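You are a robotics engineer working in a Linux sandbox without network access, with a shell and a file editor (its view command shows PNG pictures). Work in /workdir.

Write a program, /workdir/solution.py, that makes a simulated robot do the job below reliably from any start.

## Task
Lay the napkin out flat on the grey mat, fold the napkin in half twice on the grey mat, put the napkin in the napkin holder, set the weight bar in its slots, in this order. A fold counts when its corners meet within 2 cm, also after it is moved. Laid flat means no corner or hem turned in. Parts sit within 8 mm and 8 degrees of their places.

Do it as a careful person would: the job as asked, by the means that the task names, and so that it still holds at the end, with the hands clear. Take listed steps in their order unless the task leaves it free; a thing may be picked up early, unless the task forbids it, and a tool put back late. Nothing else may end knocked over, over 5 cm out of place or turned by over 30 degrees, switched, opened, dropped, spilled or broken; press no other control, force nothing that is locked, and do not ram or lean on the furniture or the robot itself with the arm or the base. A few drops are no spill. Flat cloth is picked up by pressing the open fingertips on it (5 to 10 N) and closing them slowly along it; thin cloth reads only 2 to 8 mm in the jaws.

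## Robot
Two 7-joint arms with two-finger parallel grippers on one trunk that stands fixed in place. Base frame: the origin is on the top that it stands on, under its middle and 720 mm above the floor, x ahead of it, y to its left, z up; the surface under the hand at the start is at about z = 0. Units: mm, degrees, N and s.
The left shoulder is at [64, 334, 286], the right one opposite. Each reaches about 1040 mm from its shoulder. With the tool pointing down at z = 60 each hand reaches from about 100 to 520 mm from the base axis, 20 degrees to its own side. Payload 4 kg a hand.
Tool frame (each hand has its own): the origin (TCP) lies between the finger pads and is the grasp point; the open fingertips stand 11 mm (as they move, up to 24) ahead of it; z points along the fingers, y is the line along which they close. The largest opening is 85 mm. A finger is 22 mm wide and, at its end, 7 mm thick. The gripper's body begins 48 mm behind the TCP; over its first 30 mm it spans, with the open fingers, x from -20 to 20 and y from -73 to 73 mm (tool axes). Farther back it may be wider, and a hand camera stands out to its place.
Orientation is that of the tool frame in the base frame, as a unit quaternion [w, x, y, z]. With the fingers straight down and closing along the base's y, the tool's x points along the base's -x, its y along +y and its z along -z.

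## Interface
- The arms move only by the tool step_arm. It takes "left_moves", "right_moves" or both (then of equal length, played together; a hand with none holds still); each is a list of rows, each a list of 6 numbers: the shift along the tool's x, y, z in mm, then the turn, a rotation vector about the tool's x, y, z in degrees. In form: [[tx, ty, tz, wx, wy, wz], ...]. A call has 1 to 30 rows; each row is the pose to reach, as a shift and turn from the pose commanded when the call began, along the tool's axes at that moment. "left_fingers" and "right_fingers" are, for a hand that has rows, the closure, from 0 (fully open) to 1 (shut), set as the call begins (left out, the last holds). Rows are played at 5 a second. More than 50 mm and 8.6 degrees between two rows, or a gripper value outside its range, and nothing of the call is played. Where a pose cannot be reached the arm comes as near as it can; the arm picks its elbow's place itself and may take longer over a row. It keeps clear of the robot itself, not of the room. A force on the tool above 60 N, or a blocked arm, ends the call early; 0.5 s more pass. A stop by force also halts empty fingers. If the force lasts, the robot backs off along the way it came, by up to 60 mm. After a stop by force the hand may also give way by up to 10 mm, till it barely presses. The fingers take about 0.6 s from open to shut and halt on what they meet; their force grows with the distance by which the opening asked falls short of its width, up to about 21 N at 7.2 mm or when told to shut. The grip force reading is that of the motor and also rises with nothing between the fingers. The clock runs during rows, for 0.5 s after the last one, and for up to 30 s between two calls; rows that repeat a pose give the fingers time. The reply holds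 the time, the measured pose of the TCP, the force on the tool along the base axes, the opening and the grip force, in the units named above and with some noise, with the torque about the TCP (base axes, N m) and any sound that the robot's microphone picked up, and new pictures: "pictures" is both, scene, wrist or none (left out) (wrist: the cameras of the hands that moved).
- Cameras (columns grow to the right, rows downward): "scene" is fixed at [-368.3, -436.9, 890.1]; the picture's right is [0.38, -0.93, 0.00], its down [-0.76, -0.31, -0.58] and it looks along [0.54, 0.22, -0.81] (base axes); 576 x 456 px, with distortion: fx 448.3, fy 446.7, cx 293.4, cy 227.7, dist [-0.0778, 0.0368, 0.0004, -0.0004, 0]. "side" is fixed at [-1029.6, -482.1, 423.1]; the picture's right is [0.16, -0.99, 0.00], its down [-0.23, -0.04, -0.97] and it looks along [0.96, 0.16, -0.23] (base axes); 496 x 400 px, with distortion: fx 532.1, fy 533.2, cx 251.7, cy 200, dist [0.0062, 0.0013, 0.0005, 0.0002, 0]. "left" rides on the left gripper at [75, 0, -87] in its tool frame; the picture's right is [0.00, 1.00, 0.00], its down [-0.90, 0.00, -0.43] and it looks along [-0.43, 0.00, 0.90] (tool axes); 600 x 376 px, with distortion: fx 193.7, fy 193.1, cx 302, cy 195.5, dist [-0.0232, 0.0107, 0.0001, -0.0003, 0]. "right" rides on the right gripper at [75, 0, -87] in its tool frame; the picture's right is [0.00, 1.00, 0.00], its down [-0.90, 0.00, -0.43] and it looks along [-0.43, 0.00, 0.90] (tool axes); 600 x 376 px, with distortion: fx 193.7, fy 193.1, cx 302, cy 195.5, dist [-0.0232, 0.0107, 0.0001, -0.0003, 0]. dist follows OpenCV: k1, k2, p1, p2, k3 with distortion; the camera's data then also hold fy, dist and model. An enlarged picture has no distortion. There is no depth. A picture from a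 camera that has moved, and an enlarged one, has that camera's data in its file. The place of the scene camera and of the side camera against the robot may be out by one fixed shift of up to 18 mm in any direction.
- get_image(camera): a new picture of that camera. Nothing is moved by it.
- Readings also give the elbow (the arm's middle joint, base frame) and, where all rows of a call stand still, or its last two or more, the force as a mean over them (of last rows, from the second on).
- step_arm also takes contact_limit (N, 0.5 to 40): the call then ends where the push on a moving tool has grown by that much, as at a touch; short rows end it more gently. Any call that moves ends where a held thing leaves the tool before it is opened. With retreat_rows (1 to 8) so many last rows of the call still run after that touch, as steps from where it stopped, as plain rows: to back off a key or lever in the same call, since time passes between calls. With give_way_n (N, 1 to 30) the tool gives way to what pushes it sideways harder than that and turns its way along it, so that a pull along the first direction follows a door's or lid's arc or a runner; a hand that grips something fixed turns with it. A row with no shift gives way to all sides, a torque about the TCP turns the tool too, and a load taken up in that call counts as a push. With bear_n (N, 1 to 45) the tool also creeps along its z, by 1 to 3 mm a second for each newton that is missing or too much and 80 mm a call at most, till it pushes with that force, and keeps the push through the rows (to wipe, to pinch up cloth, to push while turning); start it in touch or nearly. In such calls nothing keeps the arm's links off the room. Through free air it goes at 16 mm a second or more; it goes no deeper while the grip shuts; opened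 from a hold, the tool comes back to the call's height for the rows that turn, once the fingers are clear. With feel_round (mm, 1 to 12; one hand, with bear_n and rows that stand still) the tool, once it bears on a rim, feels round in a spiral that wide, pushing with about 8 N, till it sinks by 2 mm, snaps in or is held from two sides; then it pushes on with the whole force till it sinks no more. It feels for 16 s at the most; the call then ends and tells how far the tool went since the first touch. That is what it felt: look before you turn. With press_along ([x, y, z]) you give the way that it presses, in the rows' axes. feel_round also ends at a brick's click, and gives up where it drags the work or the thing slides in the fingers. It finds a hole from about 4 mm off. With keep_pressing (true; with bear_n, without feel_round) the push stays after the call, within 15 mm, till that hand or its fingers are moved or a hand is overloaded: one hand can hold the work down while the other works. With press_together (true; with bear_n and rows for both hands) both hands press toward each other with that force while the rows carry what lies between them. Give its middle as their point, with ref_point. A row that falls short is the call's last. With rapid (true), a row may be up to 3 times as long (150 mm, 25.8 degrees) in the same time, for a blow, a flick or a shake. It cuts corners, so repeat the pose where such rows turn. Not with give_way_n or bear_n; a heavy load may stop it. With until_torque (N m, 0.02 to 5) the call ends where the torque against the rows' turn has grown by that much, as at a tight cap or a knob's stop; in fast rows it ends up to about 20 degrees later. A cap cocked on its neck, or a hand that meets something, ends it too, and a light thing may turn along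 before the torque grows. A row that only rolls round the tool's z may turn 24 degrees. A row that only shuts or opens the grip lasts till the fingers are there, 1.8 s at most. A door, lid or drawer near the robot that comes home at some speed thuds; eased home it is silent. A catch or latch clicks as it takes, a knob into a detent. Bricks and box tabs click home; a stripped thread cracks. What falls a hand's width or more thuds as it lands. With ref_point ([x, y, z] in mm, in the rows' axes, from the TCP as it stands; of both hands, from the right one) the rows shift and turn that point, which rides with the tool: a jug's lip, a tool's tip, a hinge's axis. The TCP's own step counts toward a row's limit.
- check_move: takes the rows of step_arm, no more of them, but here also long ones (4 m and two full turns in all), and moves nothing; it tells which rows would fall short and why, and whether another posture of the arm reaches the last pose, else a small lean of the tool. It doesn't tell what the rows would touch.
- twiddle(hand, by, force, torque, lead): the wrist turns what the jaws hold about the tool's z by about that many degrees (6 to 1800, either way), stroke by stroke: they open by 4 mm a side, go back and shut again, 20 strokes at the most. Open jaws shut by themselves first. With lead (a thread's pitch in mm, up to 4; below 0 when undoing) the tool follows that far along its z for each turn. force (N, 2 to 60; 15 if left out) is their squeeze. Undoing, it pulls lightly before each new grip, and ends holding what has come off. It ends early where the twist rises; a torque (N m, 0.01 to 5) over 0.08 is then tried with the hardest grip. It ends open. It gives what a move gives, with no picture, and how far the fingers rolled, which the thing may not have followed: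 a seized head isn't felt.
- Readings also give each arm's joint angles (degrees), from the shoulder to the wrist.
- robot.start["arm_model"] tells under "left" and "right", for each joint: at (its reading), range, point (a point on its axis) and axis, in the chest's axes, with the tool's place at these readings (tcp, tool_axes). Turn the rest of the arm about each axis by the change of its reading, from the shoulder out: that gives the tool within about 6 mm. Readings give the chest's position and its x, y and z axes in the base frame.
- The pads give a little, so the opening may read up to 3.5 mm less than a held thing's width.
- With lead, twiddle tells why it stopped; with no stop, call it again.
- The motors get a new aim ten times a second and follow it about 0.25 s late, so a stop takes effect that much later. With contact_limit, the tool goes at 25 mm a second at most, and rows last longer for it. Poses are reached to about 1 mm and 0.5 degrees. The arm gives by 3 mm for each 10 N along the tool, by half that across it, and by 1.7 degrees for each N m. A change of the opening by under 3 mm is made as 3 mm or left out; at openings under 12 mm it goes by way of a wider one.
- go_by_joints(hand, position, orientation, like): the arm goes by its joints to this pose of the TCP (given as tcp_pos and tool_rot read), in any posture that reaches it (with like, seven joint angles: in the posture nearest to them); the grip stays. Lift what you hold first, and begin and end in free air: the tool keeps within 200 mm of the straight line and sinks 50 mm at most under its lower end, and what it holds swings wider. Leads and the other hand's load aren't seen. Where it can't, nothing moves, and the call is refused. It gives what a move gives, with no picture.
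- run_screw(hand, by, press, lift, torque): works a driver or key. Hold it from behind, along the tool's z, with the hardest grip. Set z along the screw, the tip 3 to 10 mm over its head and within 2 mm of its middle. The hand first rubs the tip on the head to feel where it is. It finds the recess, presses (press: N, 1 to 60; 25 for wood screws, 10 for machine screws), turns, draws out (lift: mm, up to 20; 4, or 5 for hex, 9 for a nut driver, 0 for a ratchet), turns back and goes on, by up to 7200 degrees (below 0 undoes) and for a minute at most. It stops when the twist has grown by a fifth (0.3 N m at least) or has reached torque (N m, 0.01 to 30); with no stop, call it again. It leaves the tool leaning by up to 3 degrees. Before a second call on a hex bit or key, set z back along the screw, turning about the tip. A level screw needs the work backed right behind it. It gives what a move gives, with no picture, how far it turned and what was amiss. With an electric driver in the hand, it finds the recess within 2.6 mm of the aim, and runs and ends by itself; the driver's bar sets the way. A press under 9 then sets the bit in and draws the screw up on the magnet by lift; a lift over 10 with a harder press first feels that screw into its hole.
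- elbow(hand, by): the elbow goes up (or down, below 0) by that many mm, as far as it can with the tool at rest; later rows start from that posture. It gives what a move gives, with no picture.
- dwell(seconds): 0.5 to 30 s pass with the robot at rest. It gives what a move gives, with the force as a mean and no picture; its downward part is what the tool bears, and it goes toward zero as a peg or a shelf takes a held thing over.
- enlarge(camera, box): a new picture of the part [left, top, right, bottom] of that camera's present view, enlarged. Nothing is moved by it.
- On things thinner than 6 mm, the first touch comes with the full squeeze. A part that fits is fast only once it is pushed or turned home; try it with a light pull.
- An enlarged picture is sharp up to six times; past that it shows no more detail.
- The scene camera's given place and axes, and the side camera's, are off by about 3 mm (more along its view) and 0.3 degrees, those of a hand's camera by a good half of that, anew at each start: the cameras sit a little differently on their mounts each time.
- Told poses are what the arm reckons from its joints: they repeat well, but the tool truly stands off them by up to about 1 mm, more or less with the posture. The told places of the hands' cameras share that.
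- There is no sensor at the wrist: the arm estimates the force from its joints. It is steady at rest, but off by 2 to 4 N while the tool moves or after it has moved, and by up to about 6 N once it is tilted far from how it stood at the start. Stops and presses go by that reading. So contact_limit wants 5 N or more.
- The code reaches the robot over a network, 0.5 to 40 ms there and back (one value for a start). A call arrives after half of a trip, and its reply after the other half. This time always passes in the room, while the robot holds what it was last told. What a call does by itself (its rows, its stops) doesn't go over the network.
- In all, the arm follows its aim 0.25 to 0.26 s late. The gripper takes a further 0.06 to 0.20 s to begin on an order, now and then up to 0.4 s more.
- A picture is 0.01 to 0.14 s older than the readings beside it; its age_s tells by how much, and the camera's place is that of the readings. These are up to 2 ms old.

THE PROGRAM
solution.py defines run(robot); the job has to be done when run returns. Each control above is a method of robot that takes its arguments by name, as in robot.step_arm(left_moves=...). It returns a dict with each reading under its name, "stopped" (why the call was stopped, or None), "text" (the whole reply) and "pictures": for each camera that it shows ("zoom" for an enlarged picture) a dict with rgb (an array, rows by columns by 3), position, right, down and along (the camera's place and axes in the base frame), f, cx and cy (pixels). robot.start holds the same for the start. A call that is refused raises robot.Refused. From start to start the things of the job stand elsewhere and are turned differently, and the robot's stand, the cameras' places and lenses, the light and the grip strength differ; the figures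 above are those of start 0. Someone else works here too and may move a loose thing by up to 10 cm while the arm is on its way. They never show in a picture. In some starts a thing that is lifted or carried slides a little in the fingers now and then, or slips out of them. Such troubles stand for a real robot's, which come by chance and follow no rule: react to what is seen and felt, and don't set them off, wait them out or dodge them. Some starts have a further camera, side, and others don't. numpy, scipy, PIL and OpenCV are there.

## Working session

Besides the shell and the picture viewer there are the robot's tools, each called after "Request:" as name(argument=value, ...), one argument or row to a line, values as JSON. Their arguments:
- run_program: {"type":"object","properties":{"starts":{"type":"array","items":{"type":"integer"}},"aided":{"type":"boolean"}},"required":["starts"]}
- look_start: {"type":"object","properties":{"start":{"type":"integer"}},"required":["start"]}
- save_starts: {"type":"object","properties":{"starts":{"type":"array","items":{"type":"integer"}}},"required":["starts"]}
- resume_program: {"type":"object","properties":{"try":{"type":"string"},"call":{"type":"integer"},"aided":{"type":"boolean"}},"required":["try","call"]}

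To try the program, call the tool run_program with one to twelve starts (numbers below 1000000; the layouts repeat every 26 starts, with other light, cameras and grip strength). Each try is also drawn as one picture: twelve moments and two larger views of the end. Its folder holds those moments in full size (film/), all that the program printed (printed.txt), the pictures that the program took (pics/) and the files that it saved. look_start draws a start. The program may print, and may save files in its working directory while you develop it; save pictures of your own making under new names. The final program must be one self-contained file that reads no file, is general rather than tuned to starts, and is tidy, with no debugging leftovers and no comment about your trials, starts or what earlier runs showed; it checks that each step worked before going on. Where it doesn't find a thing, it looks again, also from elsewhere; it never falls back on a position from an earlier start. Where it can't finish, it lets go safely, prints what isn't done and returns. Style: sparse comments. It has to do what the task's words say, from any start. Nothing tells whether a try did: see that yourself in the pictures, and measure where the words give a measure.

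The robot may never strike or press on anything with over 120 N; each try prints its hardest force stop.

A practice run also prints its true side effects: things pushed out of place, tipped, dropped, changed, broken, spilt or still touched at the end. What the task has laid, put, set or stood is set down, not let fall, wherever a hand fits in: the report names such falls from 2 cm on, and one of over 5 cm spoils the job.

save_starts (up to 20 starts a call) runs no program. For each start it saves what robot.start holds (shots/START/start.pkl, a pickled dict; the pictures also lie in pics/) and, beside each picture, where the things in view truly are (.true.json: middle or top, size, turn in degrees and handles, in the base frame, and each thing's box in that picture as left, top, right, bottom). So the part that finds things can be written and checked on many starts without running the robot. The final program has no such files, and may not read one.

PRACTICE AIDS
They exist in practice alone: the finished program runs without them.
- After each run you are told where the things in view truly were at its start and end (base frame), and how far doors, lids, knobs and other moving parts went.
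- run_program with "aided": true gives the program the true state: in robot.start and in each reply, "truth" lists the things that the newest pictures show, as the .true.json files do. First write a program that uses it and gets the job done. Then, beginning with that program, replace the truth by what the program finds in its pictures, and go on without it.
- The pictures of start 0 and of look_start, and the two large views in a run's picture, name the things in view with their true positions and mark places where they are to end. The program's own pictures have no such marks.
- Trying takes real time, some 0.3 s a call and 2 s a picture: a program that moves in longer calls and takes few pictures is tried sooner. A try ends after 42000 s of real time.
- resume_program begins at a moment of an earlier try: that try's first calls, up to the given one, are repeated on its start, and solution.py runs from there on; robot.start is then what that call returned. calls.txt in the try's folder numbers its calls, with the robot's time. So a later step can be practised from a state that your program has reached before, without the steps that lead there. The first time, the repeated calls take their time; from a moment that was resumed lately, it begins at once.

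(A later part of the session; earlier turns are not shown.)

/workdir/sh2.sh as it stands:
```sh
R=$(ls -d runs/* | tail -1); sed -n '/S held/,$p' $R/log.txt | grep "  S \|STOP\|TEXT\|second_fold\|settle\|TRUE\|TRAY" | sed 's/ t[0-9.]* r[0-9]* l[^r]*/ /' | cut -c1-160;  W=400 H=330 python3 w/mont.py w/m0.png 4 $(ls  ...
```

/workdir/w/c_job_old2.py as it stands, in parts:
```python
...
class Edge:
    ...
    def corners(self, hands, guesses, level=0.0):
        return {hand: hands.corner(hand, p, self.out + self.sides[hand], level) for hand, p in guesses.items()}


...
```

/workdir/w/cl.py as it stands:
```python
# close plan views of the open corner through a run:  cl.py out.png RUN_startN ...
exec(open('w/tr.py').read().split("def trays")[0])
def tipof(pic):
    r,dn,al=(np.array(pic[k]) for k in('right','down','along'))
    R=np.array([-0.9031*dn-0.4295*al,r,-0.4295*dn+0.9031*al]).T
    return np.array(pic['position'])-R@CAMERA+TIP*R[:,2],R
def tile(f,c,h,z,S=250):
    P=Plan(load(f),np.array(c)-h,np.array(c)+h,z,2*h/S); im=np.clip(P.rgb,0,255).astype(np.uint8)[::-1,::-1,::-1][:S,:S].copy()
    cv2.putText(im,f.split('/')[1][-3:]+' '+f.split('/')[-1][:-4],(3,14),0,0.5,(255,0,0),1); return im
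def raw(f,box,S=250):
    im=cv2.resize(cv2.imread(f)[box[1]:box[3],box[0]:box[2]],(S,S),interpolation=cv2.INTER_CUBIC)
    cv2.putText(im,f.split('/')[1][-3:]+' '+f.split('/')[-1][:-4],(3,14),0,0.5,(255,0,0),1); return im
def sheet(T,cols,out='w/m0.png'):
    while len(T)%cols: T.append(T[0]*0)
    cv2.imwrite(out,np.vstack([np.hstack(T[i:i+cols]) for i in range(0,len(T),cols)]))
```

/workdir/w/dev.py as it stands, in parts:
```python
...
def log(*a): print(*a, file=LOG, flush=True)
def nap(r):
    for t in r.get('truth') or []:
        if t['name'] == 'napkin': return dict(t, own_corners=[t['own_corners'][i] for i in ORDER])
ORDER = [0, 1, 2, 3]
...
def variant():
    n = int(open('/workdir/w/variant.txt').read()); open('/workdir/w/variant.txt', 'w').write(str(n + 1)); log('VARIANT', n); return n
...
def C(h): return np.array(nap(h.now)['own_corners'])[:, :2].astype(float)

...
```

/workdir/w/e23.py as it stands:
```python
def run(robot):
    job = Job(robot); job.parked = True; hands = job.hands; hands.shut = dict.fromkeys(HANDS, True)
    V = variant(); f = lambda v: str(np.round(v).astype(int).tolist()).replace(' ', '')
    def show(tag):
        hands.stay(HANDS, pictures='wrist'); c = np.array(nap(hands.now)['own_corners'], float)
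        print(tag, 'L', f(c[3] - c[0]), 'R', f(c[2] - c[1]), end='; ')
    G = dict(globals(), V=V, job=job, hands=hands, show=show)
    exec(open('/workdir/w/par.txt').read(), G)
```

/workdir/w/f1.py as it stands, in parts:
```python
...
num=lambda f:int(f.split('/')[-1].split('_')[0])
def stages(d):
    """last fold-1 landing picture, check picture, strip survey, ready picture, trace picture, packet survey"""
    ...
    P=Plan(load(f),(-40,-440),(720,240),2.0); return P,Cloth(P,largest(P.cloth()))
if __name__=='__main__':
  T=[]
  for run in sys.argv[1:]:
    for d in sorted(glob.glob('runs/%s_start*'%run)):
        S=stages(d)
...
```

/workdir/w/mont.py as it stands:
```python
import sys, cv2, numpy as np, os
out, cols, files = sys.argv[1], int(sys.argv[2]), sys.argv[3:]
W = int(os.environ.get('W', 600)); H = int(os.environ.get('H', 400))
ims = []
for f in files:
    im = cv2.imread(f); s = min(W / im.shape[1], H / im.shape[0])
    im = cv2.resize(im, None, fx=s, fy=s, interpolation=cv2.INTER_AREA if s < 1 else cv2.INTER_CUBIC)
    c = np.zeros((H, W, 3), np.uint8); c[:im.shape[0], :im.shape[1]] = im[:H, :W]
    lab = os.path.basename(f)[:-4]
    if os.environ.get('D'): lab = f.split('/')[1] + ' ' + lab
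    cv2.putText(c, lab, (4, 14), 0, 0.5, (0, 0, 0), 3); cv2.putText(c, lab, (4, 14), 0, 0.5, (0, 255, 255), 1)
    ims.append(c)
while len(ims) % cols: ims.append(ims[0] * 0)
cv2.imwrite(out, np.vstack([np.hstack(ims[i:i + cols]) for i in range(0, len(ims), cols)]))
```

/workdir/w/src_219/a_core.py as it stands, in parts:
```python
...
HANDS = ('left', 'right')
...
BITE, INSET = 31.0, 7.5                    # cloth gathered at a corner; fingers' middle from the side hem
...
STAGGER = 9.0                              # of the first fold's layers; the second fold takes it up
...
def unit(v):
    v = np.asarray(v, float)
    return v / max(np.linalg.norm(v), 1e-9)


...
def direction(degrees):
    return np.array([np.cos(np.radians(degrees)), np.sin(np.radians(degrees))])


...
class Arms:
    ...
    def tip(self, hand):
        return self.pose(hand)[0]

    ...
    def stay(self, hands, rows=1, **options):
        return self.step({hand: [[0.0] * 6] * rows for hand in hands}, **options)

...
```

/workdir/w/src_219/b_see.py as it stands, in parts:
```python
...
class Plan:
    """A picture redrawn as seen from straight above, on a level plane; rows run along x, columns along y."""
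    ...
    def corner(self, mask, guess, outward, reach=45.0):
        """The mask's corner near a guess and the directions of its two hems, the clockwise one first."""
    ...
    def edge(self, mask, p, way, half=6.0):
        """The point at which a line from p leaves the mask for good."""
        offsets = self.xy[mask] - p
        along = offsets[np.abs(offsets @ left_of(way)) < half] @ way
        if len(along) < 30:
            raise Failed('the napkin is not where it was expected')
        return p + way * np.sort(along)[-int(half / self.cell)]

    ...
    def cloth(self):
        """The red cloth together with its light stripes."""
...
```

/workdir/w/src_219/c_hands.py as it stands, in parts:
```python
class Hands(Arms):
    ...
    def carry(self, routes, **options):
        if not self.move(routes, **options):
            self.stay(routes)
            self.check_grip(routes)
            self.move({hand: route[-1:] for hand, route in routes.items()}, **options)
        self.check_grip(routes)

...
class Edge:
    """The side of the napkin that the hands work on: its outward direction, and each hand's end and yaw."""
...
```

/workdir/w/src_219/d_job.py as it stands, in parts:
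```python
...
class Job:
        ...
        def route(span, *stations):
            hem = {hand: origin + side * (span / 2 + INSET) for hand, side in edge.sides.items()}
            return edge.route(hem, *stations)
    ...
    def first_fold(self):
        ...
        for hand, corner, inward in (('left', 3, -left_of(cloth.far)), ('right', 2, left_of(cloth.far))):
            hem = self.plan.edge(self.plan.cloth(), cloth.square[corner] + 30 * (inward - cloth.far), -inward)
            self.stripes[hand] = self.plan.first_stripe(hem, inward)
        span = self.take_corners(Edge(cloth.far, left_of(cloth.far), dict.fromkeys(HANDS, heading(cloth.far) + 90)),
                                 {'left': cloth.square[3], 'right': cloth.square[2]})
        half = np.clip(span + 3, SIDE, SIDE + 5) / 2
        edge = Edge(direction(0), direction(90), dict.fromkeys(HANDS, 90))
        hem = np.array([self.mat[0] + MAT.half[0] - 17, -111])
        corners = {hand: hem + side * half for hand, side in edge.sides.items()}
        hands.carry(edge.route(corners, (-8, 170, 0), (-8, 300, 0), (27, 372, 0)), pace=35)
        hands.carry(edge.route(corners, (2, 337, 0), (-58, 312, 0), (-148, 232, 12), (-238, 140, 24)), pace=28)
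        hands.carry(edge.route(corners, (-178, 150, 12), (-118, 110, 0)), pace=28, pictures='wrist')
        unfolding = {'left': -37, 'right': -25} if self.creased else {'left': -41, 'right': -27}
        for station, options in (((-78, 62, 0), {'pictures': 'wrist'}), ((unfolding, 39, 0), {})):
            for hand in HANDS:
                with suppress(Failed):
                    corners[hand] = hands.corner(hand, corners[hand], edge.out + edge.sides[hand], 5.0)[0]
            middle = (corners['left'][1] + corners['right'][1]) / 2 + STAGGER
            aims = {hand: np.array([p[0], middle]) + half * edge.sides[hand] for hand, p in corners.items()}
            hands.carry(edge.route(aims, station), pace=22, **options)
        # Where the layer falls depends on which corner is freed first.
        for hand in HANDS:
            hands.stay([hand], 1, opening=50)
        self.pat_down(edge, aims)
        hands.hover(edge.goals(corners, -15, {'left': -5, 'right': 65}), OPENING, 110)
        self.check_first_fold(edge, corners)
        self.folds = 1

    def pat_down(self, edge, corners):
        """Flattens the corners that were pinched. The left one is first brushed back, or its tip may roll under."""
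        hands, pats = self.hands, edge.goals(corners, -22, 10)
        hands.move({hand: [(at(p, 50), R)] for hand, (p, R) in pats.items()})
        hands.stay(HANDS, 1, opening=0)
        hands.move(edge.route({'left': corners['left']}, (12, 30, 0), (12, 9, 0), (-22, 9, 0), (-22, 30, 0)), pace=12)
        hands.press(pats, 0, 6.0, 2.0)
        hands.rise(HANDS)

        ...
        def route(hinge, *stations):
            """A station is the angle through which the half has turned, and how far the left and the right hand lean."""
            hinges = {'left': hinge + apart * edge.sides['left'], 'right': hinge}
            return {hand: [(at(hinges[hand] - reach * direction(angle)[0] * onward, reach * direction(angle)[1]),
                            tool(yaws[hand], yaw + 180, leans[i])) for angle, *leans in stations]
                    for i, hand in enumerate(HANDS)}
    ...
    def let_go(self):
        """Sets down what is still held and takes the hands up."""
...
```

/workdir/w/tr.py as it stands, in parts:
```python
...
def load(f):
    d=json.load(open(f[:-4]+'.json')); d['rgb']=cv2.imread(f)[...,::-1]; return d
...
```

View /workdir/w/m0.png

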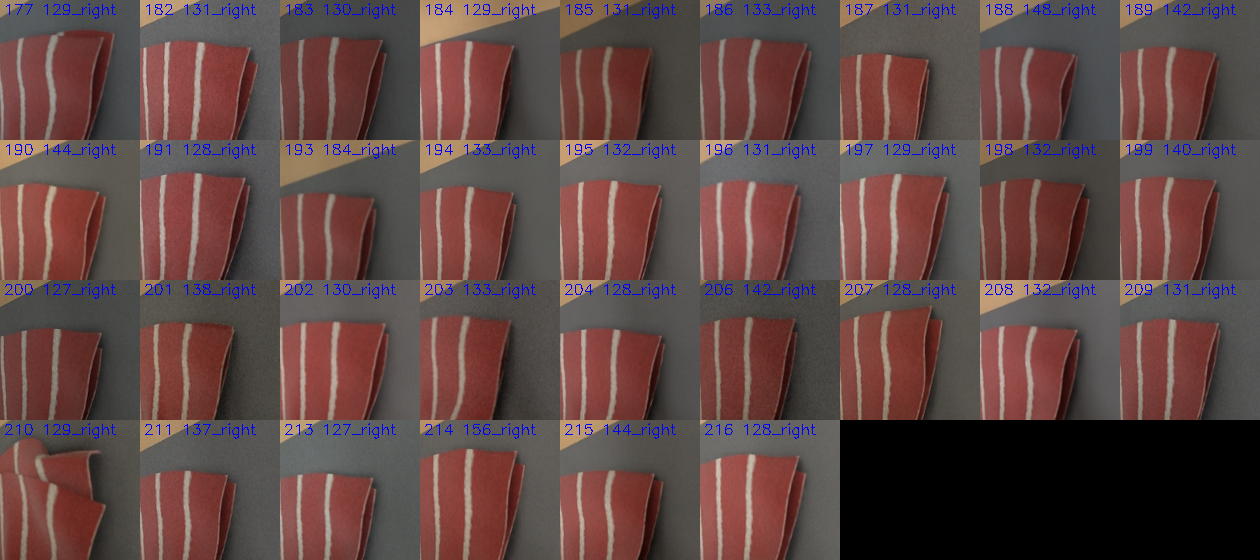

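```bash
cd /workdir && python3 - <<'EOF'
import sys; sys.argv=['x']
exec(open('w/f1.py').read().split("if __name")[0])
T=[]
for run in (216,217,219):
    for d in sorted(glob.glob('runs/%s_start*'%run)):
        S=stages(d)
        if not S: continue
        xs=[]
        for h,s in(('right',-1),('left',1)):
            p=load(S['land'].replace('right',h)); g=np.array([395,-111+s*189.]); P=Plan(p,g-110,g+110,5.0,0.75,fingers=True); r=P.corner(P.cloth(),g,unit([1,s])); xs.append(r and round(r[0][0]))
        print(d[-3:],xs,end='; ')
        f=d+'/pics/%03d_right.png'%(num(S['land'])-1)
        if run==219 or d[-3:] in('193','187'): T.append(raw(f,(150,90,400,340),320))
sheet(T,4)
EOF
```

```text
177 [401, 400]; 182 [406, 398]; 183 [406, 403]; 184 [417, 414]; 185 [405, 409]; 186 [403, 405]; 187 [397, 402]; 188 [409, 406]; 189 [404, 404]; 190 [406, 403]; 191 [404, 397]; 193 [408, 405]; 194 [408, 404]; 195 [405, 405]; 196 [404, 400]; 197 [401, 403]; 198 [406, 403]; 199 [405, 400]; 200 [402, 398]; 201 [400, 405]; 202 [399, 402]; 203 [407, 401]; 204 [404, 403]; 206 [394, 397]; 207 [405, 404]; 208 [407, 406]; 209 [404, 399]; 210 [394, 406]; 211 [401, 406]; 213 [400, 397]; 214 [405, 402]; 215 [406, 401]; 216 [398, 394]; 
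```

View /workdir/w/m0.png

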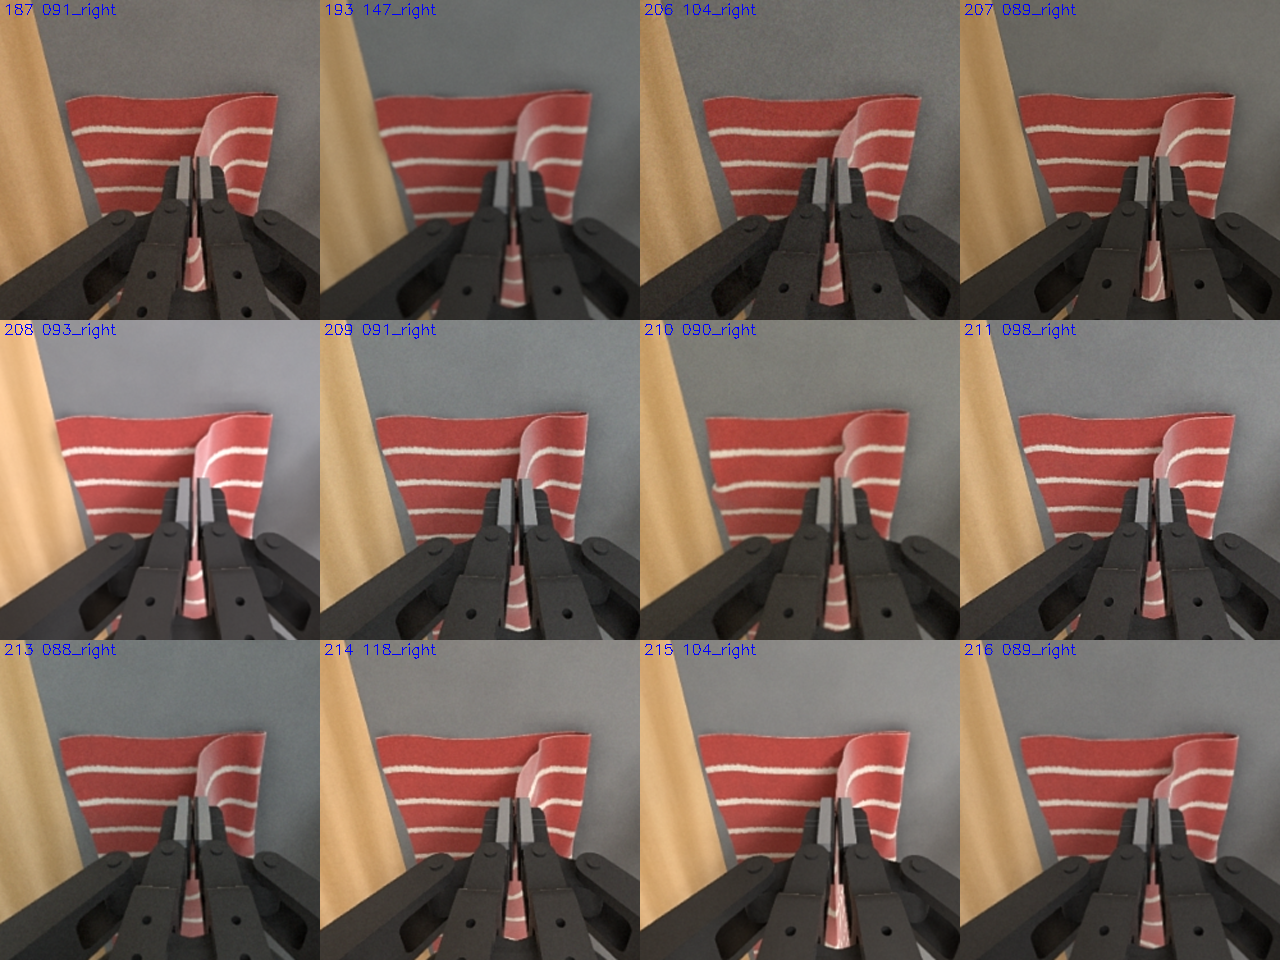

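```bash
cd /workdir && python3 - <<'PY'
s=open('src/d_job.py').read()
old='''pace=28, pictures='wrist')
        unfolding = {'''
new='''pace=28, pictures='wrist')
        self.close_first_fold(edge, corners, half)

    def close_first_fold(self, edge, corners, half):
        """Brings the held corners down over the lower ones and lets them go."""
        hands = self.hands
        unfolding = {'''
assert old in s; s=s.replace(old,new)
old='''for hand, p in corners.items()}
            hands.carry(edge.route(aims, station)'''
new='''for hand, p in corners.items()}
            # A right corner that lags is drawn back by a buckle; the layer itself reaches farther.
            aims['right'][0] += np.clip(aims['left'][0] - aims['right'][0] - 4, 0, 8)
            hands.carry(edge.route(aims, station)'''
assert old in s; s=s.replace(old,new)
open('src/d_job.py','w').write(s)
PY
sed -n 56,84p runs/219_start210/calls.txt | tr '\n' ';'
cat > w/e25.py <<'EOF'

_init = Job.__init__
def init(self, robot):
    _init(self, robot); h = self.hands; h.shut = dict.fromkeys(HANDS, True); self.parked = self.from_far = True
    self.mat = np.array([182., -180]); self.stripes = {'left': 43., 'right': 35.}
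    h.stay(HANDS, pictures='wrist'); edge = Edge(direction(0), direction(90), dict.fromkeys(HANDS, 90))
    half = (h.tip('left') - h.tip('right'))[1] / 2 + INSET
    c = np.array(nap(h.now)['own_corners']); ORDER[:] = [int(np.argmax(c @ w)) for w in ((1, 1, 0), (1, -1, 0), (-1, -1, 0), (-1, 1, 0))]
    try: self.close_first_fold(edge, {k: np.array([395., -111]) + s * half for k, s in edge.sides.items()}, half)
    except Failed: self.let_go()
Job.__init__ = init
def stop(self): self.done = True
Job.set_bar = stop
EOF
sh mk.sh w/e25.py
```

```text
56 127.2 s step_arm;57 128.1 s step_arm;58 134.9 s go_by_joints;59 139.6 s go_by_joints;60 139.7 s enlarge;61 142.6 s step_arm;62 143.8 s step_arm;63 144.7 s step_arm;64 145.6 s step_arm;65 146.7 s step_arm;66 148.6 s step_arm;67 151.5 s step_arm;68 155.1 s step_arm;69 156.8 s step_arm;70 158.4 s step_arm;71 159.6 s step_arm;72 160.9 s step_arm;73 162.0 s step_arm;74 162.8 s step_arm;75 164.0 s step_arm;76 166.7 s step_arm;77 167.6 s step_arm;78 168.5 s step_arm;79 169.6 s step_arm;80 170.7 s step_arm;81 171.4 s step_arm;82 174.6 s go_by_joints;83 177.2 s go_by_joints;84 177.2 s enlarge;1503 solution.py
```

Request:
resume_program(
  try="219_start210",
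  call=69,
  aided=true,
)

```text
start 210: the program ran to its end; ended at 298 s after 83 calls; force stops 0; side effects: none; picture: runs/220_start210/film.png
truly, at the start (base frame, mm): napkin middle [209.0, -63.0, 10.0], its own corners [[65.0, 79.0, 1.0], [72.0, -196.0, 1.0], [211.0, -198.0, 12.0], [352.0, 112.0, 24.0]], 56% lying open; grey mat top [182.0, -180.0, 0.0], turned -90.0 degrees; napkin holder top [100.0, -580.0, 4.0], turned -90.0 degrees; weight bar middle [273.0, -563.0, 17.0], turned -83.0 degrees; napkin holder middle [100.0, -580.0, 21.0], turned -90.0 degrees
truly, at the end (base frame, mm): napkin middle [96.0, -578.0, 8.0], its own corners [[190.0, -672.0, 5.0], [173.0, -673.0, 17.0], [207.0, -637.0, 11.0], [174.0, -676.0, 5.0]], 28% lying open; grey mat top [182.0, -180.0, 0.0], turned -90.0 degrees; napkin holder top [100.0, -580.0, 4.0], turned -90.0 degrees; weight bar middle [598.0, -571.0, 17.0], turned 90.0 degrees; napkin holder middle [100.0, -580.0, 21.0], turned -90.0 degrees
```

```bash
cd /workdir && grep -v "^swing\|LOCATE\|^look\|^clear" runs/220_start210/log.txt | sed 's/ r[0-9]* l/ l/; s/ F\[[-0-9,]*\]//g' | cut -c1-170 | head -75; D= W=256 H=220 python3 w/mont.py w/m0.png 5 $(ls runs/220_start210/s*.png | sed -n 5,19p)
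```

```text
init:1           t157.6 l[276,70,111] w2.0 r[277,-292,110] w2.0 | [[408,72,1],[380,-296,1],[277,-299,109],[276,72,110]] 0.51 126.0
   CORNER [395.  78.] ([406.8, 72.3], 176, -92)
   CORNER [ 395. -300.] ([393.2, -300.8], 84, 180)
close_first:4    t159.0 l[330,76,61] w2.0 r[323,-286,61] w2.0 | [[408,72,1],[380,-296,1],[323,-293,61],[330,78,61]] 0.5 76.0
   CORNER [407.  72.] ([406.3, 72.1], 176, -90)
   CORNER [ 393. -301.] ([393.3, -301.9], 86, 178)
close_first:3    t160.2 l[365,75,39] w2.0 r[375,-287,40] w2.0 | [[408,72,1],[380,-296,1],[375,-294,39],[365,77,39]] 0.47 54.0
close_first:1    t161.7 l[365,75,39] w49.6 r[374,-287,40] w2.0 | [[408,72,1],[380,-296,1],[374,-294,40],[409,76,2]] 0.49 55.0
close_first:1    t162.8 l[365,75,39] w49.6 r[375,-287,40] w49.9 | [[408,72,1],[381,-296,1],[405,-295,1],[409,76,2]] 0.5 16.0
pat_down:1       t163.6 l[384,73,51] w49.6 r[379,-285,51] w50.5 | [[408,72,1],[381,-296,1],[405,-295,1],[409,76,2]] 0.5 16.0
pat_down:1       t164.7 l[384,73,51] w0.0 r[379,-284,51] w0.0 | [[408,72,1],[381,-296,1],[405,-295,1],[409,76,2]] 0.5 16.0
pat_down:11      t167.4 l[384,75,30] w0.0 r[379,-284,51] w0.0 | [[408,72,1],[381,-296,1],[405,-295,1],[409,76,2]] 0.5 16.0
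press:2          t168.3 l[384,73,3] w0.0 r[379,-284,3] w0.0 | [[408,72,1],[381,-296,0],[412,-295,1],[411,76,2]] 0.51 16.0
press:2          t169.2 l[384,73,2] w0.0 r[379,-285,2] w0.0 | [[409,72,0],[381,-296,0],[412,-295,1],[411,75,2]] 0.51 16.0
rise:2           t170.1 l[383,73,74] w0.0 r[379,-285,74] w0.0 | [[408,72,1],[381,-296,1],[408,-295,1],[409,76,1]] 0.5 16.0
hover:2          t171.8 l[392,77,108] w85.3 r[378,-237,110] w85.3 | [[408,72,1],[381,-296,1],[408,-295,1],[409,76,1]] 0.5 16.0
  U f0 l est-guess [5, 7] err [2, 3] stripe 43.0
  U f0 r est-guess [13, 5] err [-2, -2] stripe 35.0
   SEEN area 0.494 no dep -4.9 corners [[221, 67], [226, -308], [407, -292], [410, 73]] len [375.0, 182.0, 365.0, 189.0] sides [386.0, 177.0, 381.0, 189.0] square [[220, 
   TRUE folds 1 open 0.5 top 16.0 mid [319.0, -116.0, 2.0] d03 4 d12 27 spread 373.1 [[408,72,1],[381,-296,1],[408,-295,1],[409,76,1]]
take_short_:7    t181.1 l[332,-100,121] w70.5 r[420,-400,151] w69.9 | [[408,72,1],[381,-296,1],[408,-295,1],[409,76,1]] 0.5 16.0
take_short_:9    t183.4 l[230,-244,74] w64.4 r[299,-363,59] w64.1 | [[408,72,1],[381,-296,1],[408,-295,1],[409,76,1]] 0.5 16.0
   EDGE [ 239. -264.] 180 [ 226.9 -264.2]
pinch_fold:2     t185.1 l[233,-264,35] w31.3 r[299,-363,59] w64.1 | [[408,72,1],[381,-296,1],[408,-295,1],[409,76,1]] 0.5 16.0
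press:2          t186.0 l[234,-264,3] w31.3 r[299,-363,59] w64.1 | [[408,72,1],[381,-296,1],[408,-295,1],[409,76,1]] 0.5 16.0
press:2          t186.9 l[234,-264,1] w31.3 r[299,-363,59] w64.1 | [[408,72,1],[381,-296,1],[408,-295,1],[409,76,1]] 0.5 16.0
pinch:1          t188.1 l[234,-265,1] w0.0 r[299,-363,59] w64.1 | [[408,70,1],[374,-300,1],[400,-300,1],[409,73,2]] 0.51 16.0
  P take_short_hem second_fold left -3.00 -3.00 5.5 0.0
  X weak l
   LETGO the fingers are empty
   SEEN area 0.493 no dep -4.3 corners [[222, 67], [220, -302], [398, -298], [410, 72]] len [369.0, 179.0, 369.0, 188.0] sides [380.0, 174.0, 386.0, 190.0] square [[220, 
   TRUE folds 1 open 0.5 top 16.0 mid [316.0, -118.0, 2.0] d03 3 d12 26 spread 374.6 [[408,70,1],[374,-300,1],[400,-300,1],[409,73,2]]
take_short_:7    t202.9 l[330,-103,121] w70.5 r[421,-400,150] w69.9 | [[408,70,1],[374,-300,1],[400,-300,1],[409,73,2]] 0.5 16.0
take_short_:9    t205.2 l[226,-238,75] w64.4 r[293,-357,59] w64.1 | [[408,70,1],[374,-300,1],[400,-300,1],[409,73,2]] 0.5 16.0
   EDGE [ 235. -258.] 179 [ 222.6 -257.5]
pinch_fold:2     t206.2 l[229,-258,35] w31.3 r[293,-357,60] w64.1 | [[408,70,1],[374,-300,1],[400,-300,1],[409,73,2]] 0.5 16.0
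press:2          t207.1 l[229,-257,4] w31.3 r[293,-357,60] w64.1 | [[408,70,1],[374,-300,1],[400,-300,1],[409,73,2]] 0.5 16.0
press:2          t208.0 l[230,-258,0] w31.6 r[293,-357,60] w64.1 | [[408,70,1],[374,-300,1],[400,-300,1],[409,73,2]] 0.51 16.0
pinch:1          t209.1 l[229,-260,1] w6.1 r[293,-357,60] w64.1 | [[407,62,1],[370,-304,1],[359,-322,1],[411,51,1]] 0.49 19.0
  P take_short_hem second_fold left -2.76 -3.00 7.0 6.1
settle:1         t210.6 l[229,-259,1] w23.5 r[293,-357,60] w64.1 | [[405,62,1],[381,-303,1],[372,-321,1],[409,52,1]] 0.49 31.0
settle:1         t211.6 l[229,-259,2] w1.7 r[293,-357,60] w64.1 | [[405,62,1],[379,-303,1],[370,-321,1],[409,52,1]] 0.5 31.0
take_short_:5    t213.1 l[234,-256,49] w1.7 r[293,-357,60] w64.1 | [[404,59,1],[369,-309,1],[360,-328,2],[408,48,1]] 0.48 85.0
take_short_:3    t214.3 l[233,-256,49] w1.7 r[253,-308,32] w64.1 | [[404,58,1],[363,-310,1],[354,-328,4],[408,47,1]] 0.47 84.0
take_short_:4    t215.6 l[233,-253,46] w1.7 r[254,-264,33] w66.4 | [[405,57,1],[362,-311,1],[346,-328,11],[408,45,1]] 0.47 80.0
take_short_:3    t216.7 l[228,-260,30] w1.7 r[286,-261,24] w42.9 | [[404,56,1],[368,-311,1],[354,-327,4],[408,45,1]] 0.48 67.0
take_short_:2    t217.7 l[226,-258,13] w1.7 r[285,-270,18] w24.1 | [[404,56,1],[368,-311,1],[354,-327,5],[408,45,1]] 0.49 47.0
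take_short_:1    t218.9 l[226,-258,13] w1.7 r[285,-278,9] w2.0 | [[404,56,1],[369,-311,1],[356,-327,7],[408,45,1]] 0.49 47.0
take_short_:1    t220.0 l[226,-258,13] w40.3 r[285,-278,9] w2.0 | [[404,56,1],[369,-311,1],[356,-327,7],[408,45,1]] 0.49 44.0
take_short_:14   t223.3 l[221,-205,125] w64.4 r[285,-278,9] w2.0 | [[404,56,1],[369,-311,1],[356,-327,7],[408,45,1]] 0.49 41.0
take_short_:8    t225.4 l[221,-205,124] w64.4 r[287,-243,59] w2.0 | [[404,56,1],[367,-308,29],[373,-258,66],[408,45,1]] 0.42 110.0
take_short_:4    t226.7 l[238,-245,73] w64.4 r[287,-243,60] w2.0 | [[404,56,1],[365,-309,27],[371,-224,54],[408,45,1]] 0.42 110.0
note:1           t227.4 l[237,-245,74] w64.4 r[287,-243,59] w2.0 | [[404,56,1],[365,-309,27],[371,-224,54],[408,45,1]] 0.42 110.0
  S around   c1-tip [78,-66,-32] c2-c1 [6,85,27] c1-c0 [-39,-365,26] c3-c0 [4,-11,0] w 64.4 2.0 c0 [404,56,1]
take_short_:1    t228.8 l[237,-245,74] w2.0 r[288,-243,59] w2.0 | [[404,56,1],[365,-309,27],[371,-224,54],[408,45,1]] 0.43 108.0
take_short_:8    t230.9 l[223,-275,16] w2.0 r[286,-279,13] w2.0 | [[404,56,1],[394,-318,1],[358,-323,18],[408,45,1]] 0.49 48.0
take_short_:1    t232.1 l[222,-274,16] w2.0 r[287,-275,13] w13.9 | [[404,56,1],[395,-318,1],[357,-327,6],[408,45,1]] 0.49 49.0
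  S corner seen [ 394.1 -315.8] true [[395,-318,1],[357,-327,6]]
take_short_:9    t234.5 l[227,-275,18] w2.0 r[382,-278,14] w13.9 | [[404,56,1],[403,-305,14],[367,-312,36],[407,45,1]] 0.48 51.0
take_short_:1    t235.7 l[227,-275,18] w2.0 r[383,-285,9] w2.0 | [[404,56,1],[408,-308,18],[368,-315,36],[407,45,1]] 0.48 51.0
note:1           t236.4 l[227,-275,18] w2.0 r[383,-285,9] w2.0 | [[404,56,1],[408,-308,19],[368,-315,36],[407,45,1]] 0.48 50.0
  S held     c1-tip [25,-23,10] c2-c1 [-40,-7,17] c1-c0 [4,-364,18] c3-c0 [3,-11,0] w 2.0 2.0 c0 [404,56,1]
second_fold:10   t239.2 l[229,-141,154] w2.0 r[388,-143,153] w2.0 | [[403,57,1],[407,-158,176],[374,-143,193],[406,45,1]] 0.29 193.0
second_fold:2    t240.1 l[231,-101,152] w2.0 r[387,-105,152] w2.0 | [[403,57,1],[406,-117,176],[373,-101,191],[406,45,1]] 0.27 191.0
  S corner seen [406.6  47.5] true [[403,57,1],[406,45,1]]
second_fold:11   t242.9 l[230,9,24] w2.0 r[384,8,11] w2.0 | [[403,57,1],[403,7,38],[370,27,45],[406,45,1]] 0.25 57.0
second_fold:1    t244.1 l[230,9,24] w24.1 r[384,7,18] w24.1 | [[403,57,1],[404,19,46],[371,56,16],[406,45,1]] 0.25 61.0
second_fold:9    t246.4 l[232,60,80] w24.1 r[386,57,80] w24.1 | [[403,57,1],[404,46,5],[365,58,17],[406,45,1]] 0.26 29.0
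second_fold:7    t248.5 l[231,60,80] w24.1 r[470,-200,169] w24.1 | [[403,57,1],[404,46,5],[365,58,17],[406,45,1]] 0.26 29.0
   SEEN area 0.262 no dep -5.1 corners [[232, 76], [209, -114], [394, -128], [401, 58]] len [192.0, 185.0, 186.0, 170.0] sides [193.0, 196.0, 187.0, 177.0] square [[229, 
   TRUE folds 2 open 0.26 top 29.0 mid [310.0, -32.0, 5.0] d03 12 d12 43 spread 45.9 [[403,57,1],[404,46,5],[365,58,17],[406,45,1]]
put_away:12      t264.8 l[381,-10,396] w85.3 r[380,-400,199] w0.0 | [[403,57,1],[404,46,5],[365,58,17],[406,45,1]] 0.26 29.0
hover:11         t268.2 l[381,-10,396] w85.3 r[304,-108,111] w51.6 | [[403,57,1],[404,46,5],[365,58,17],[406,45,1]] 0.26 29.0
   EDGE [309. -27.] -94 [ 301.3 -127.2]
press:5          t270.6 l[381,-10,396] w85.3 r[303,-113,6] w51.6 | [[403,57,1],[404,46,5],[365,58,17],[406,45,1]] 0.26 29.0
```

View /workdir/w/m0.png

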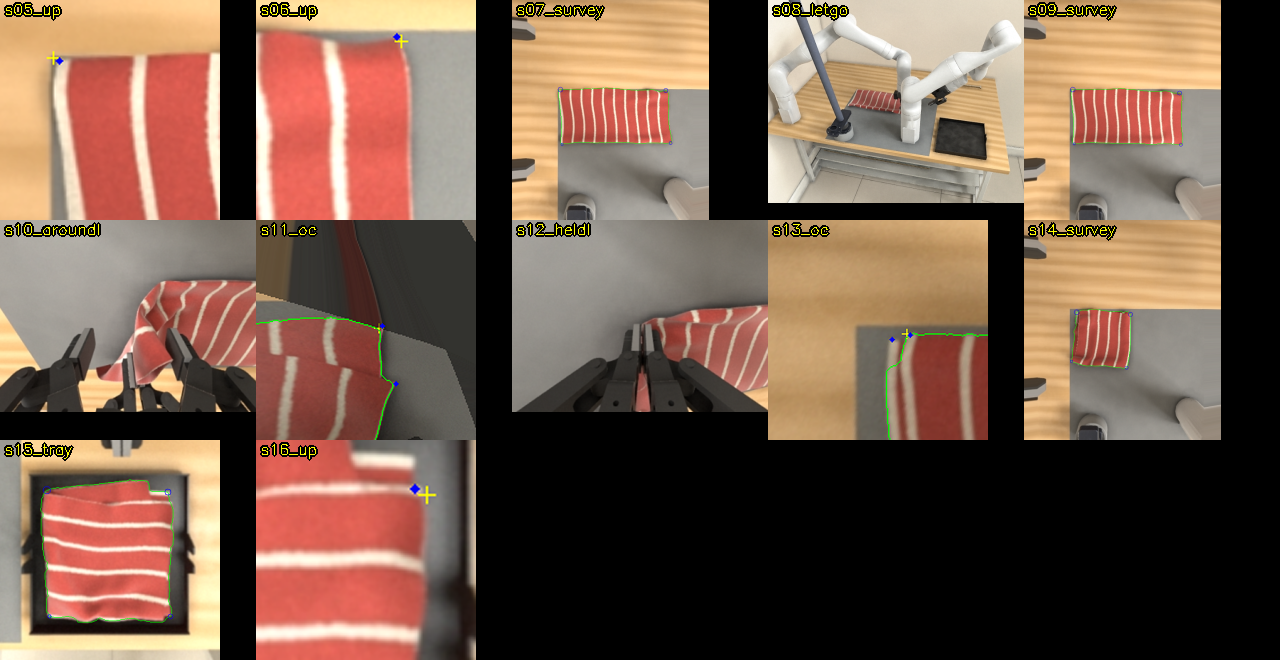

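```bash
cd /workdir && python3 - <<'PY'
s=open('src/d_job.py').read()
old='''            # A right corner that lags is drawn back by a buckle; the layer itself reaches farther.
            aims['right'][0] += np.clip(aims['left'][0] - aims['right'][0] - 4, 0, 8)
'''
assert old in s; open('src/d_job.py','w').write(s.replace(old,''))
PY
cat > w/e26.py <<'EOF'

def run(robot):
    job = Job(robot); h = hands = job.hands; h.shut = dict.fromkeys(HANDS, True)
    edge = Edge(direction(0), direction(90), dict.fromkeys(HANDS, 90))
    half = (h.tip('left') - h.tip('right'))[1] / 2 + INSET
    corners = {k: np.array([395., -111]) + s * half for k, s in edge.sides.items()}
    def show(tag):
        h.stay(HANDS, pictures='wrist'); print(tag, str(np.array(nap(h.now)['own_corners'])[:2].astype(int).tolist()).replace(' ', ''), end='; ')
    def go(*st, pace=28):
        h.carry(edge.route(corners, *st), pace=pace); show(st[-1][:2])
    def see():
        print('SEEN', [h.corner(k, corners[k], edge.out + edge.sides[k], 5.0)[0].round().tolist() for k in HANDS])
    exec(open('/workdir/w/par.txt').read(), dict(globals(), V=variant(), go=go, see=see))
EOF
cat > w/par.txt <<'EOF'
for k in range(2):
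    go((-60,250,0),(-8,320,0),(27,372,0),pace=35)
    if V==0:
        go((2,337,0),(-58,312,0),(-148,232,12),(-238,140,24))
    elif V==1:
        go((75,372,0)); go((50,337,0)); go((-20,330,0)); go((-58,312,0),(-148,232,12),(-238,140,24))
    else:
        go((60,372,0)); go((20,343,0),(-20,335,0),(-58,312,0),(-148,232,12),(-238,140,24))
    go((-178,150,12),(-118,110,0)); see()
EOF
echo 0 > w/variant.txt; sh mk.sh w/e26.py
```

```text
1501 solution.py
```

Request:
resume_program(
  try="219_start210",
  call=69,
  aided=true,
)

```text
start 210: the program ran to its end; ended at 177 s after 12 calls; force stops 0; side effects: nh napkin is still touched; picture: runs/221_start210/film.png
truly, at the start (base frame, mm): napkin middle [209.0, -63.0, 10.0], its own corners [[65.0, 79.0, 1.0], [72.0, -196.0, 1.0], [211.0, -198.0, 12.0], [352.0, 112.0, 24.0]], 56% lying open; grey mat top [182.0, -180.0, 0.0], turned -90.0 degrees; napkin holder top [100.0, -580.0, 4.0], turned -90.0 degrees; weight bar middle [273.0, -563.0, 17.0], turned -83.0 degrees; napkin holder middle [100.0, -580.0, 21.0], turned -90.0 degrees
truly, at the end (base frame, mm): napkin middle [291.0, -117.0, 27.0], its own corners [[415.0, 70.0, 1.0], [412.0, -304.0, 1.0], [277.0, -299.0, 110.0], [277.0, 72.0, 110.0]], 51% lying open; grey mat top [182.0, -180.0, 0.0], turned -90.0 degrees; napkin holder top [100.0, -580.0, 4.0], turned -90.0 degrees; weight bar middle [598.0, -571.0, 17.0], turned 90.0 degrees; napkin holder middle [100.0, -580.0, 21.0], turned -90.0 degrees; plate rack leaflet middle [404.0, 120.0, -172.0], turned -90.0 degrees; fittings case leaflet middle [404.0, -480.0, -172.0], turned -90.0 degrees
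(27, 372) [[414,71,24],[395,-302,30]]; (-238, 140) [[414,73,1],[413,-302,1]]; (-118, 110) [[414,73,1],[413,-303,1]]; SEEN [[411.0, 74.0], [411.0, -304.0]]
(27, 372) [[412,73,23],[406,-302,26]]; (-238, 140) [[414,70,1],[412,-304,1]]; (-118, 110) [[415,70,1],[412,-304,1]]; SEEN [[412.0, 71.0], [409.0, -305.0]]
```

Request:
resume_program(
  try="219_start210",
  call=69,
  aided=true,
)

```text
start 210: the program ran to its end; ended at 187 s after 24 calls; force stops 0; side effects: nh napkin is still touched; picture: runs/222_start210/film.png
truly, at the start (base frame, mm): napkin middle [209.0, -63.0, 10.0], its own corners [[65.0, 79.0, 1.0], [72.0, -196.0, 1.0], [211.0, -198.0, 12.0], [352.0, 112.0, 24.0]], 56% lying open; grey mat top [182.0, -180.0, 0.0], turned -90.0 degrees; napkin holder top [100.0, -580.0, 4.0], turned -90.0 degrees; weight bar middle [273.0, -563.0, 17.0], turned -83.0 degrees; napkin holder middle [100.0, -580.0, 21.0], turned -90.0 degrees
truly, at the end (base frame, mm): napkin middle [285.0, -116.0, 27.0], its own corners [[407.0, 71.0, 2.0], [404.0, -302.0, 1.0], [277.0, -298.0, 111.0], [277.0, 72.0, 110.0]], 52% lying open; grey mat top [182.0, -180.0, 0.0], turned -90.0 degrees; napkin holder top [100.0, -580.0, 4.0], turned -90.0 degrees; weight bar middle [598.0, -571.0, 17.0], turned 90.0 degrees; napkin holder middle [100.0, -580.0, 21.0], turned -90.0 degrees; plate rack leaflet middle [404.0, 120.0, -172.0], turned -90.0 degrees; fittings case leaflet middle [404.0, -480.0, -172.0], turned -90.0 degrees
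(27, 372) [[412,71,24],[395,-302,31]]; (75, 372) [[453,73,25],[437,-301,31]]; (50, 337) [[471,68,1],[468,-298,1]]; (-20, 330) [[407,71,1],[404,-303,1]]; (-238, 140) [[404,72,2],[403,-301,1]]; (-118, 110) [[404,72,2],[403,-301,1]]; SEEN [[404.0, 72.0], [402.0, -303.0]]
(27, 372) [[405,73,24],[398,-302,27]]; (75, 372) [[450,74,25],[443,-301,27]]; (50, 337) [[469,70,1],[471,-301,1]]; (-20, 330) [[409,72,1],[405,-303,1]]; (-238, 140) [[407,71,2],[404,-302,1]]; (-118, 110) [[407,71,2],[404,-302,1]]; SEEN [[406.0, 72.0], [403.0, -304.0]]
```

Request:
resume_program(
  try="219_start210",
  call=69,
  aided=true,
)

```text
start 210: the program ran to its end; ended at 181 s after 16 calls; force stops 0; side effects: nh napkin is still touched; picture: runs/223_start210/film.png
truly, at the start (base frame, mm): napkin middle [209.0, -63.0, 10.0], its own corners [[65.0, 79.0, 1.0], [72.0, -196.0, 1.0], [211.0, -198.0, 12.0], [352.0, 112.0, 24.0]], 56% lying open; grey mat top [182.0, -180.0, 0.0], turned -90.0 degrees; napkin holder top [100.0, -580.0, 4.0], turned -90.0 degrees; weight bar middle [273.0, -563.0, 17.0], turned -83.0 degrees; napkin holder middle [100.0, -580.0, 21.0], turned -90.0 degrees
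truly, at the end (base frame, mm): napkin middle [289.0, -116.0, 27.0], its own corners [[411.0, 72.0, 1.0], [410.0, -303.0, 1.0], [276.0, -298.0, 109.0], [277.0, 72.0, 110.0]], 52% lying open; grey mat top [182.0, -180.0, 0.0], turned -90.0 degrees; napkin holder top [100.0, -580.0, 4.0], turned -90.0 degrees; weight bar middle [598.0, -571.0, 17.0], turned 90.0 degrees; napkin holder middle [100.0, -580.0, 21.0], turned -90.0 degrees; plate rack leaflet middle [404.0, 120.0, -172.0], turned -90.0 degrees; fittings case leaflet middle [404.0, -480.0, -172.0], turned -90.0 degrees
(27, 372) [[414,71,24],[395,-302,30]]; (60, 372) [[453,71,24],[433,-302,30]]; (-238, 140) [[409,73,1],[410,-301,1]]; (-118, 110) [[409,73,1],[410,-301,1]]; SEEN [[407.0, 74.0], [408.0, -303.0]]
(27, 372) [[416,73,25],[405,-301,27]]; (60, 372) [[446,73,24],[438,-302,27]]; (-238, 140) [[411,72,1],[410,-303,1]]; (-118, 110) [[411,72,1],[410,-303,1]]; SEEN [[409.0, 72.0], [408.0, -304.0]]
```

```bash
cd /workdir && tail -n 5 runs/22[123]_start210/printed.txt
```

```text
==> runs/221_start210/printed.txt <==
(27, 372) [[414,71,24],[395,-302,30]]; (-238, 140) [[414,73,1],[413,-302,1]]; (-118, 110) [[414,73,1],[413,-303,1]]; SEEN [[411.0, 74.0], [411.0, -304.0]]
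(27, 372) [[412,73,23],[406,-302,26]]; (-238, 140) [[414,70,1],[412,-304,1]]; (-118, 110) [[415,70,1],[412,-304,1]]; SEEN [[412.0, 71.0], [409.0, -305.0]]

==> runs/222_start210/printed.txt <==
(27, 372) [[412,71,24],[395,-302,31]]; (75, 372) [[453,73,25],[437,-301,31]]; (50, 337) [[471,68,1],[468,-298,1]]; (-20, 330) [[407,71,1],[404,-303,1]]; (-238, 140) [[404,72,2],[403,-301,1]]; (-118, 110) [[404,72,2],[403,-301,1]]; SEEN [[404.0, 72.0], [402.0, -303.0]]
(27, 372) [[405,73,24],[398,-302,27]]; (75, 372) [[450,74,25],[443,-301,27]]; (50, 337) [[469,70,1],[471,-301,1]]; (-20, 330) [[409,72,1],[405,-303,1]]; (-238, 140) [[407,71,2],[404,-302,1]]; (-118, 110) [[407,71,2],[404,-302,1]]; SEEN [[406.0, 72.0], [403.0, -304.0]]

==> runs/223_start210/printed.txt <==
(27, 372) [[414,71,24],[395,-302,30]]; (60, 372) [[453,71,24],[433,-302,30]]; (-238, 140) [[409,73,1],[410,-301,1]]; (-118, 110) [[409,73,1],[410,-301,1]]; SEEN [[407.0, 74.0], [408.0, -303.0]]
(27, 372) [[416,73,25],[405,-301,27]]; (60, 372) [[446,73,24],[438,-302,27]]; (-238, 140) [[411,72,1],[410,-303,1]]; (-118, 110) [[411,72,1],[410,-303,1]]; SEEN [[409.0, 72.0], [408.0, -304.0]]
```

```bash
cd /workdir && python3 - <<'PY'
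s=open('src/d_job.py').read()
old=s[s.index("        corners = {hand: hem + side * half for hand, side in edge.sides.items()}"):s.index("        # Where the layer falls depends")]
new='''        corners = {hand: hem + side * half for hand, side in edge.sides.items()}
        hands.carry(edge.route(corners, (-8, 170, 0)), pace=35)
        self.lay_lower_half(edge, corners)
        unfolding = {'left': -37, 'right': -25} if self.creased else {'left': -41, 'right': -27}
        for station, options in (((-78, 62, 0), {'pictures': 'wrist'}), ((unfolding, 39, 0), {})):
            corners = self.lower_corners(edge, corners)
            middle = (corners['left'][1] + corners['right'][1]) / 2 + STAGGER
            aims = {hand: np.array([p[0], middle]) + half * edge.sides[hand] for hand, p in corners.items()}
            hands.carry(edge.route(aims, station), pace=22, **options)
'''
s=s.replace(old,new)
old="    def pat_down(self, edge, corners):"
new='''    def lay_lower_half(self, edge, corners):
        """The hanging hem skims the mat so as not to roll under; where it has, a corner lags, and it is laid again."""
        for _ in range(3):
            self.hands.carry(edge.route(corners, (-8, 300, 0), (75, 372, 0)), pace=35)
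            self.hands.carry(edge.route(corners, (50, 337, 0), (-20, 330, 0)), pace=24)
            self.hands.carry(edge.route(corners, (-58, 312, 0), (-148, 232, 12), (-238, 140, 24)), pace=28)
            self.hands.carry(edge.route(corners, (-178, 150, 12), (-118, 110, 0)), pace=28, pictures='wrist')
            ahead = [(p - corners[hand]) @ edge.out for hand, p in self.lower_corners(edge, corners).items()]
            if np.ptp(ahead) < 8 and min(ahead) > -4:
                break

    def lower_corners(self, edge, guesses):
        corners = dict(guesses)
        for hand in HANDS:
            with suppress(Failed):
                corners[hand] = self.hands.corner(hand, guesses[hand], edge.out + edge.sides[hand], 5.0)[0]
        return corners

'''+old
s=s.replace(old,new)
open('src/d_job.py','w').write(s)
PY
sed -n '/def first_fold/,/def lay_lower_half/p' src/d_job.py; cat >> w/dev.py <<'EOF'
_llh = Job.lay_lower_half
def llh_(self, edge, corners):
    t0 = self.hands.now['time']; _llh(self, edge, corners)
    if nap(self.hands.now): log('  X lay %.0fs' % (self.hands.now['time'] - t0), str((C(self.hands)[:2] - [corners[h] for h in HANDS]).round().astype(int).tolist()).replace(' ', ''))
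Job.lay_lower_half = llh_
EOF
sh mk.sh dev
```

```text
    def first_fold(self):
        """Hangs the napkin by its far corners, lays the near half down turned over and the far half on top of it."""
        hands, cloth = self.hands, self.cloth
        self.from_far = True
        for hand, corner, inward in (('left', 3, -left_of(cloth.far)), ('right', 2, left_of(cloth.far))):
            hem = self.plan.edge(self.plan.cloth(), cloth.square[corner] + 30 * (inward - cloth.far), -inward)
            self.stripes[hand] = self.plan.first_stripe(hem, inward)
        span = self.take_corners(Edge(cloth.far, left_of(cloth.far), dict.fromkeys(HANDS, heading(cloth.far) + 90)),
                                 {'left': cloth.square[3], 'right': cloth.square[2]})
        half = np.clip(span + 3, SIDE, SIDE + 5) / 2
        edge = Edge(direction(0), direction(90), dict.fromkeys(HANDS, 90))
        hem = np.array([self.mat[0] + MAT.half[0] - 17, -111])
        corners = {hand: hem + side * half for hand, side in edge.sides.items()}
        hands.carry(edge.route(corners, (-8, 170, 0)), pace=35)
        self.lay_lower_half(edge, corners)
        unfolding = {'left': -37, 'right': -25} if self.creased else {'left': -41, 'right': -27}
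        for station, options in (((-78, 62, 0), {'pictures': 'wrist'}), ((unfolding, 39, 0), {})):
            corners = self.lower_corners(edge, corners)
            middle = (corners['left'][1] + corners['right'][1]) / 2 + STAGGER
            aims = {hand: np.array([p[0], middle]) + half * edge.sides[hand] for hand, p in corners.items()}
            hands.carry(edge.route(aims, station), pace=22, **options)
        # Where the layer falls depends on which corner is freed first.
        for hand in HANDS:
            hands.stay([hand], 1, opening=50)
        self.pat_down(edge, aims)
        hands.hover(edge.goals(corners, -15, {'left': -5, 'right': 65}), OPENING, 110)
        self.check_first_fold(edge, corners)
        self.folds = 1

    def lay_lower_half(self, edge, corners):
1503 solution.py
```

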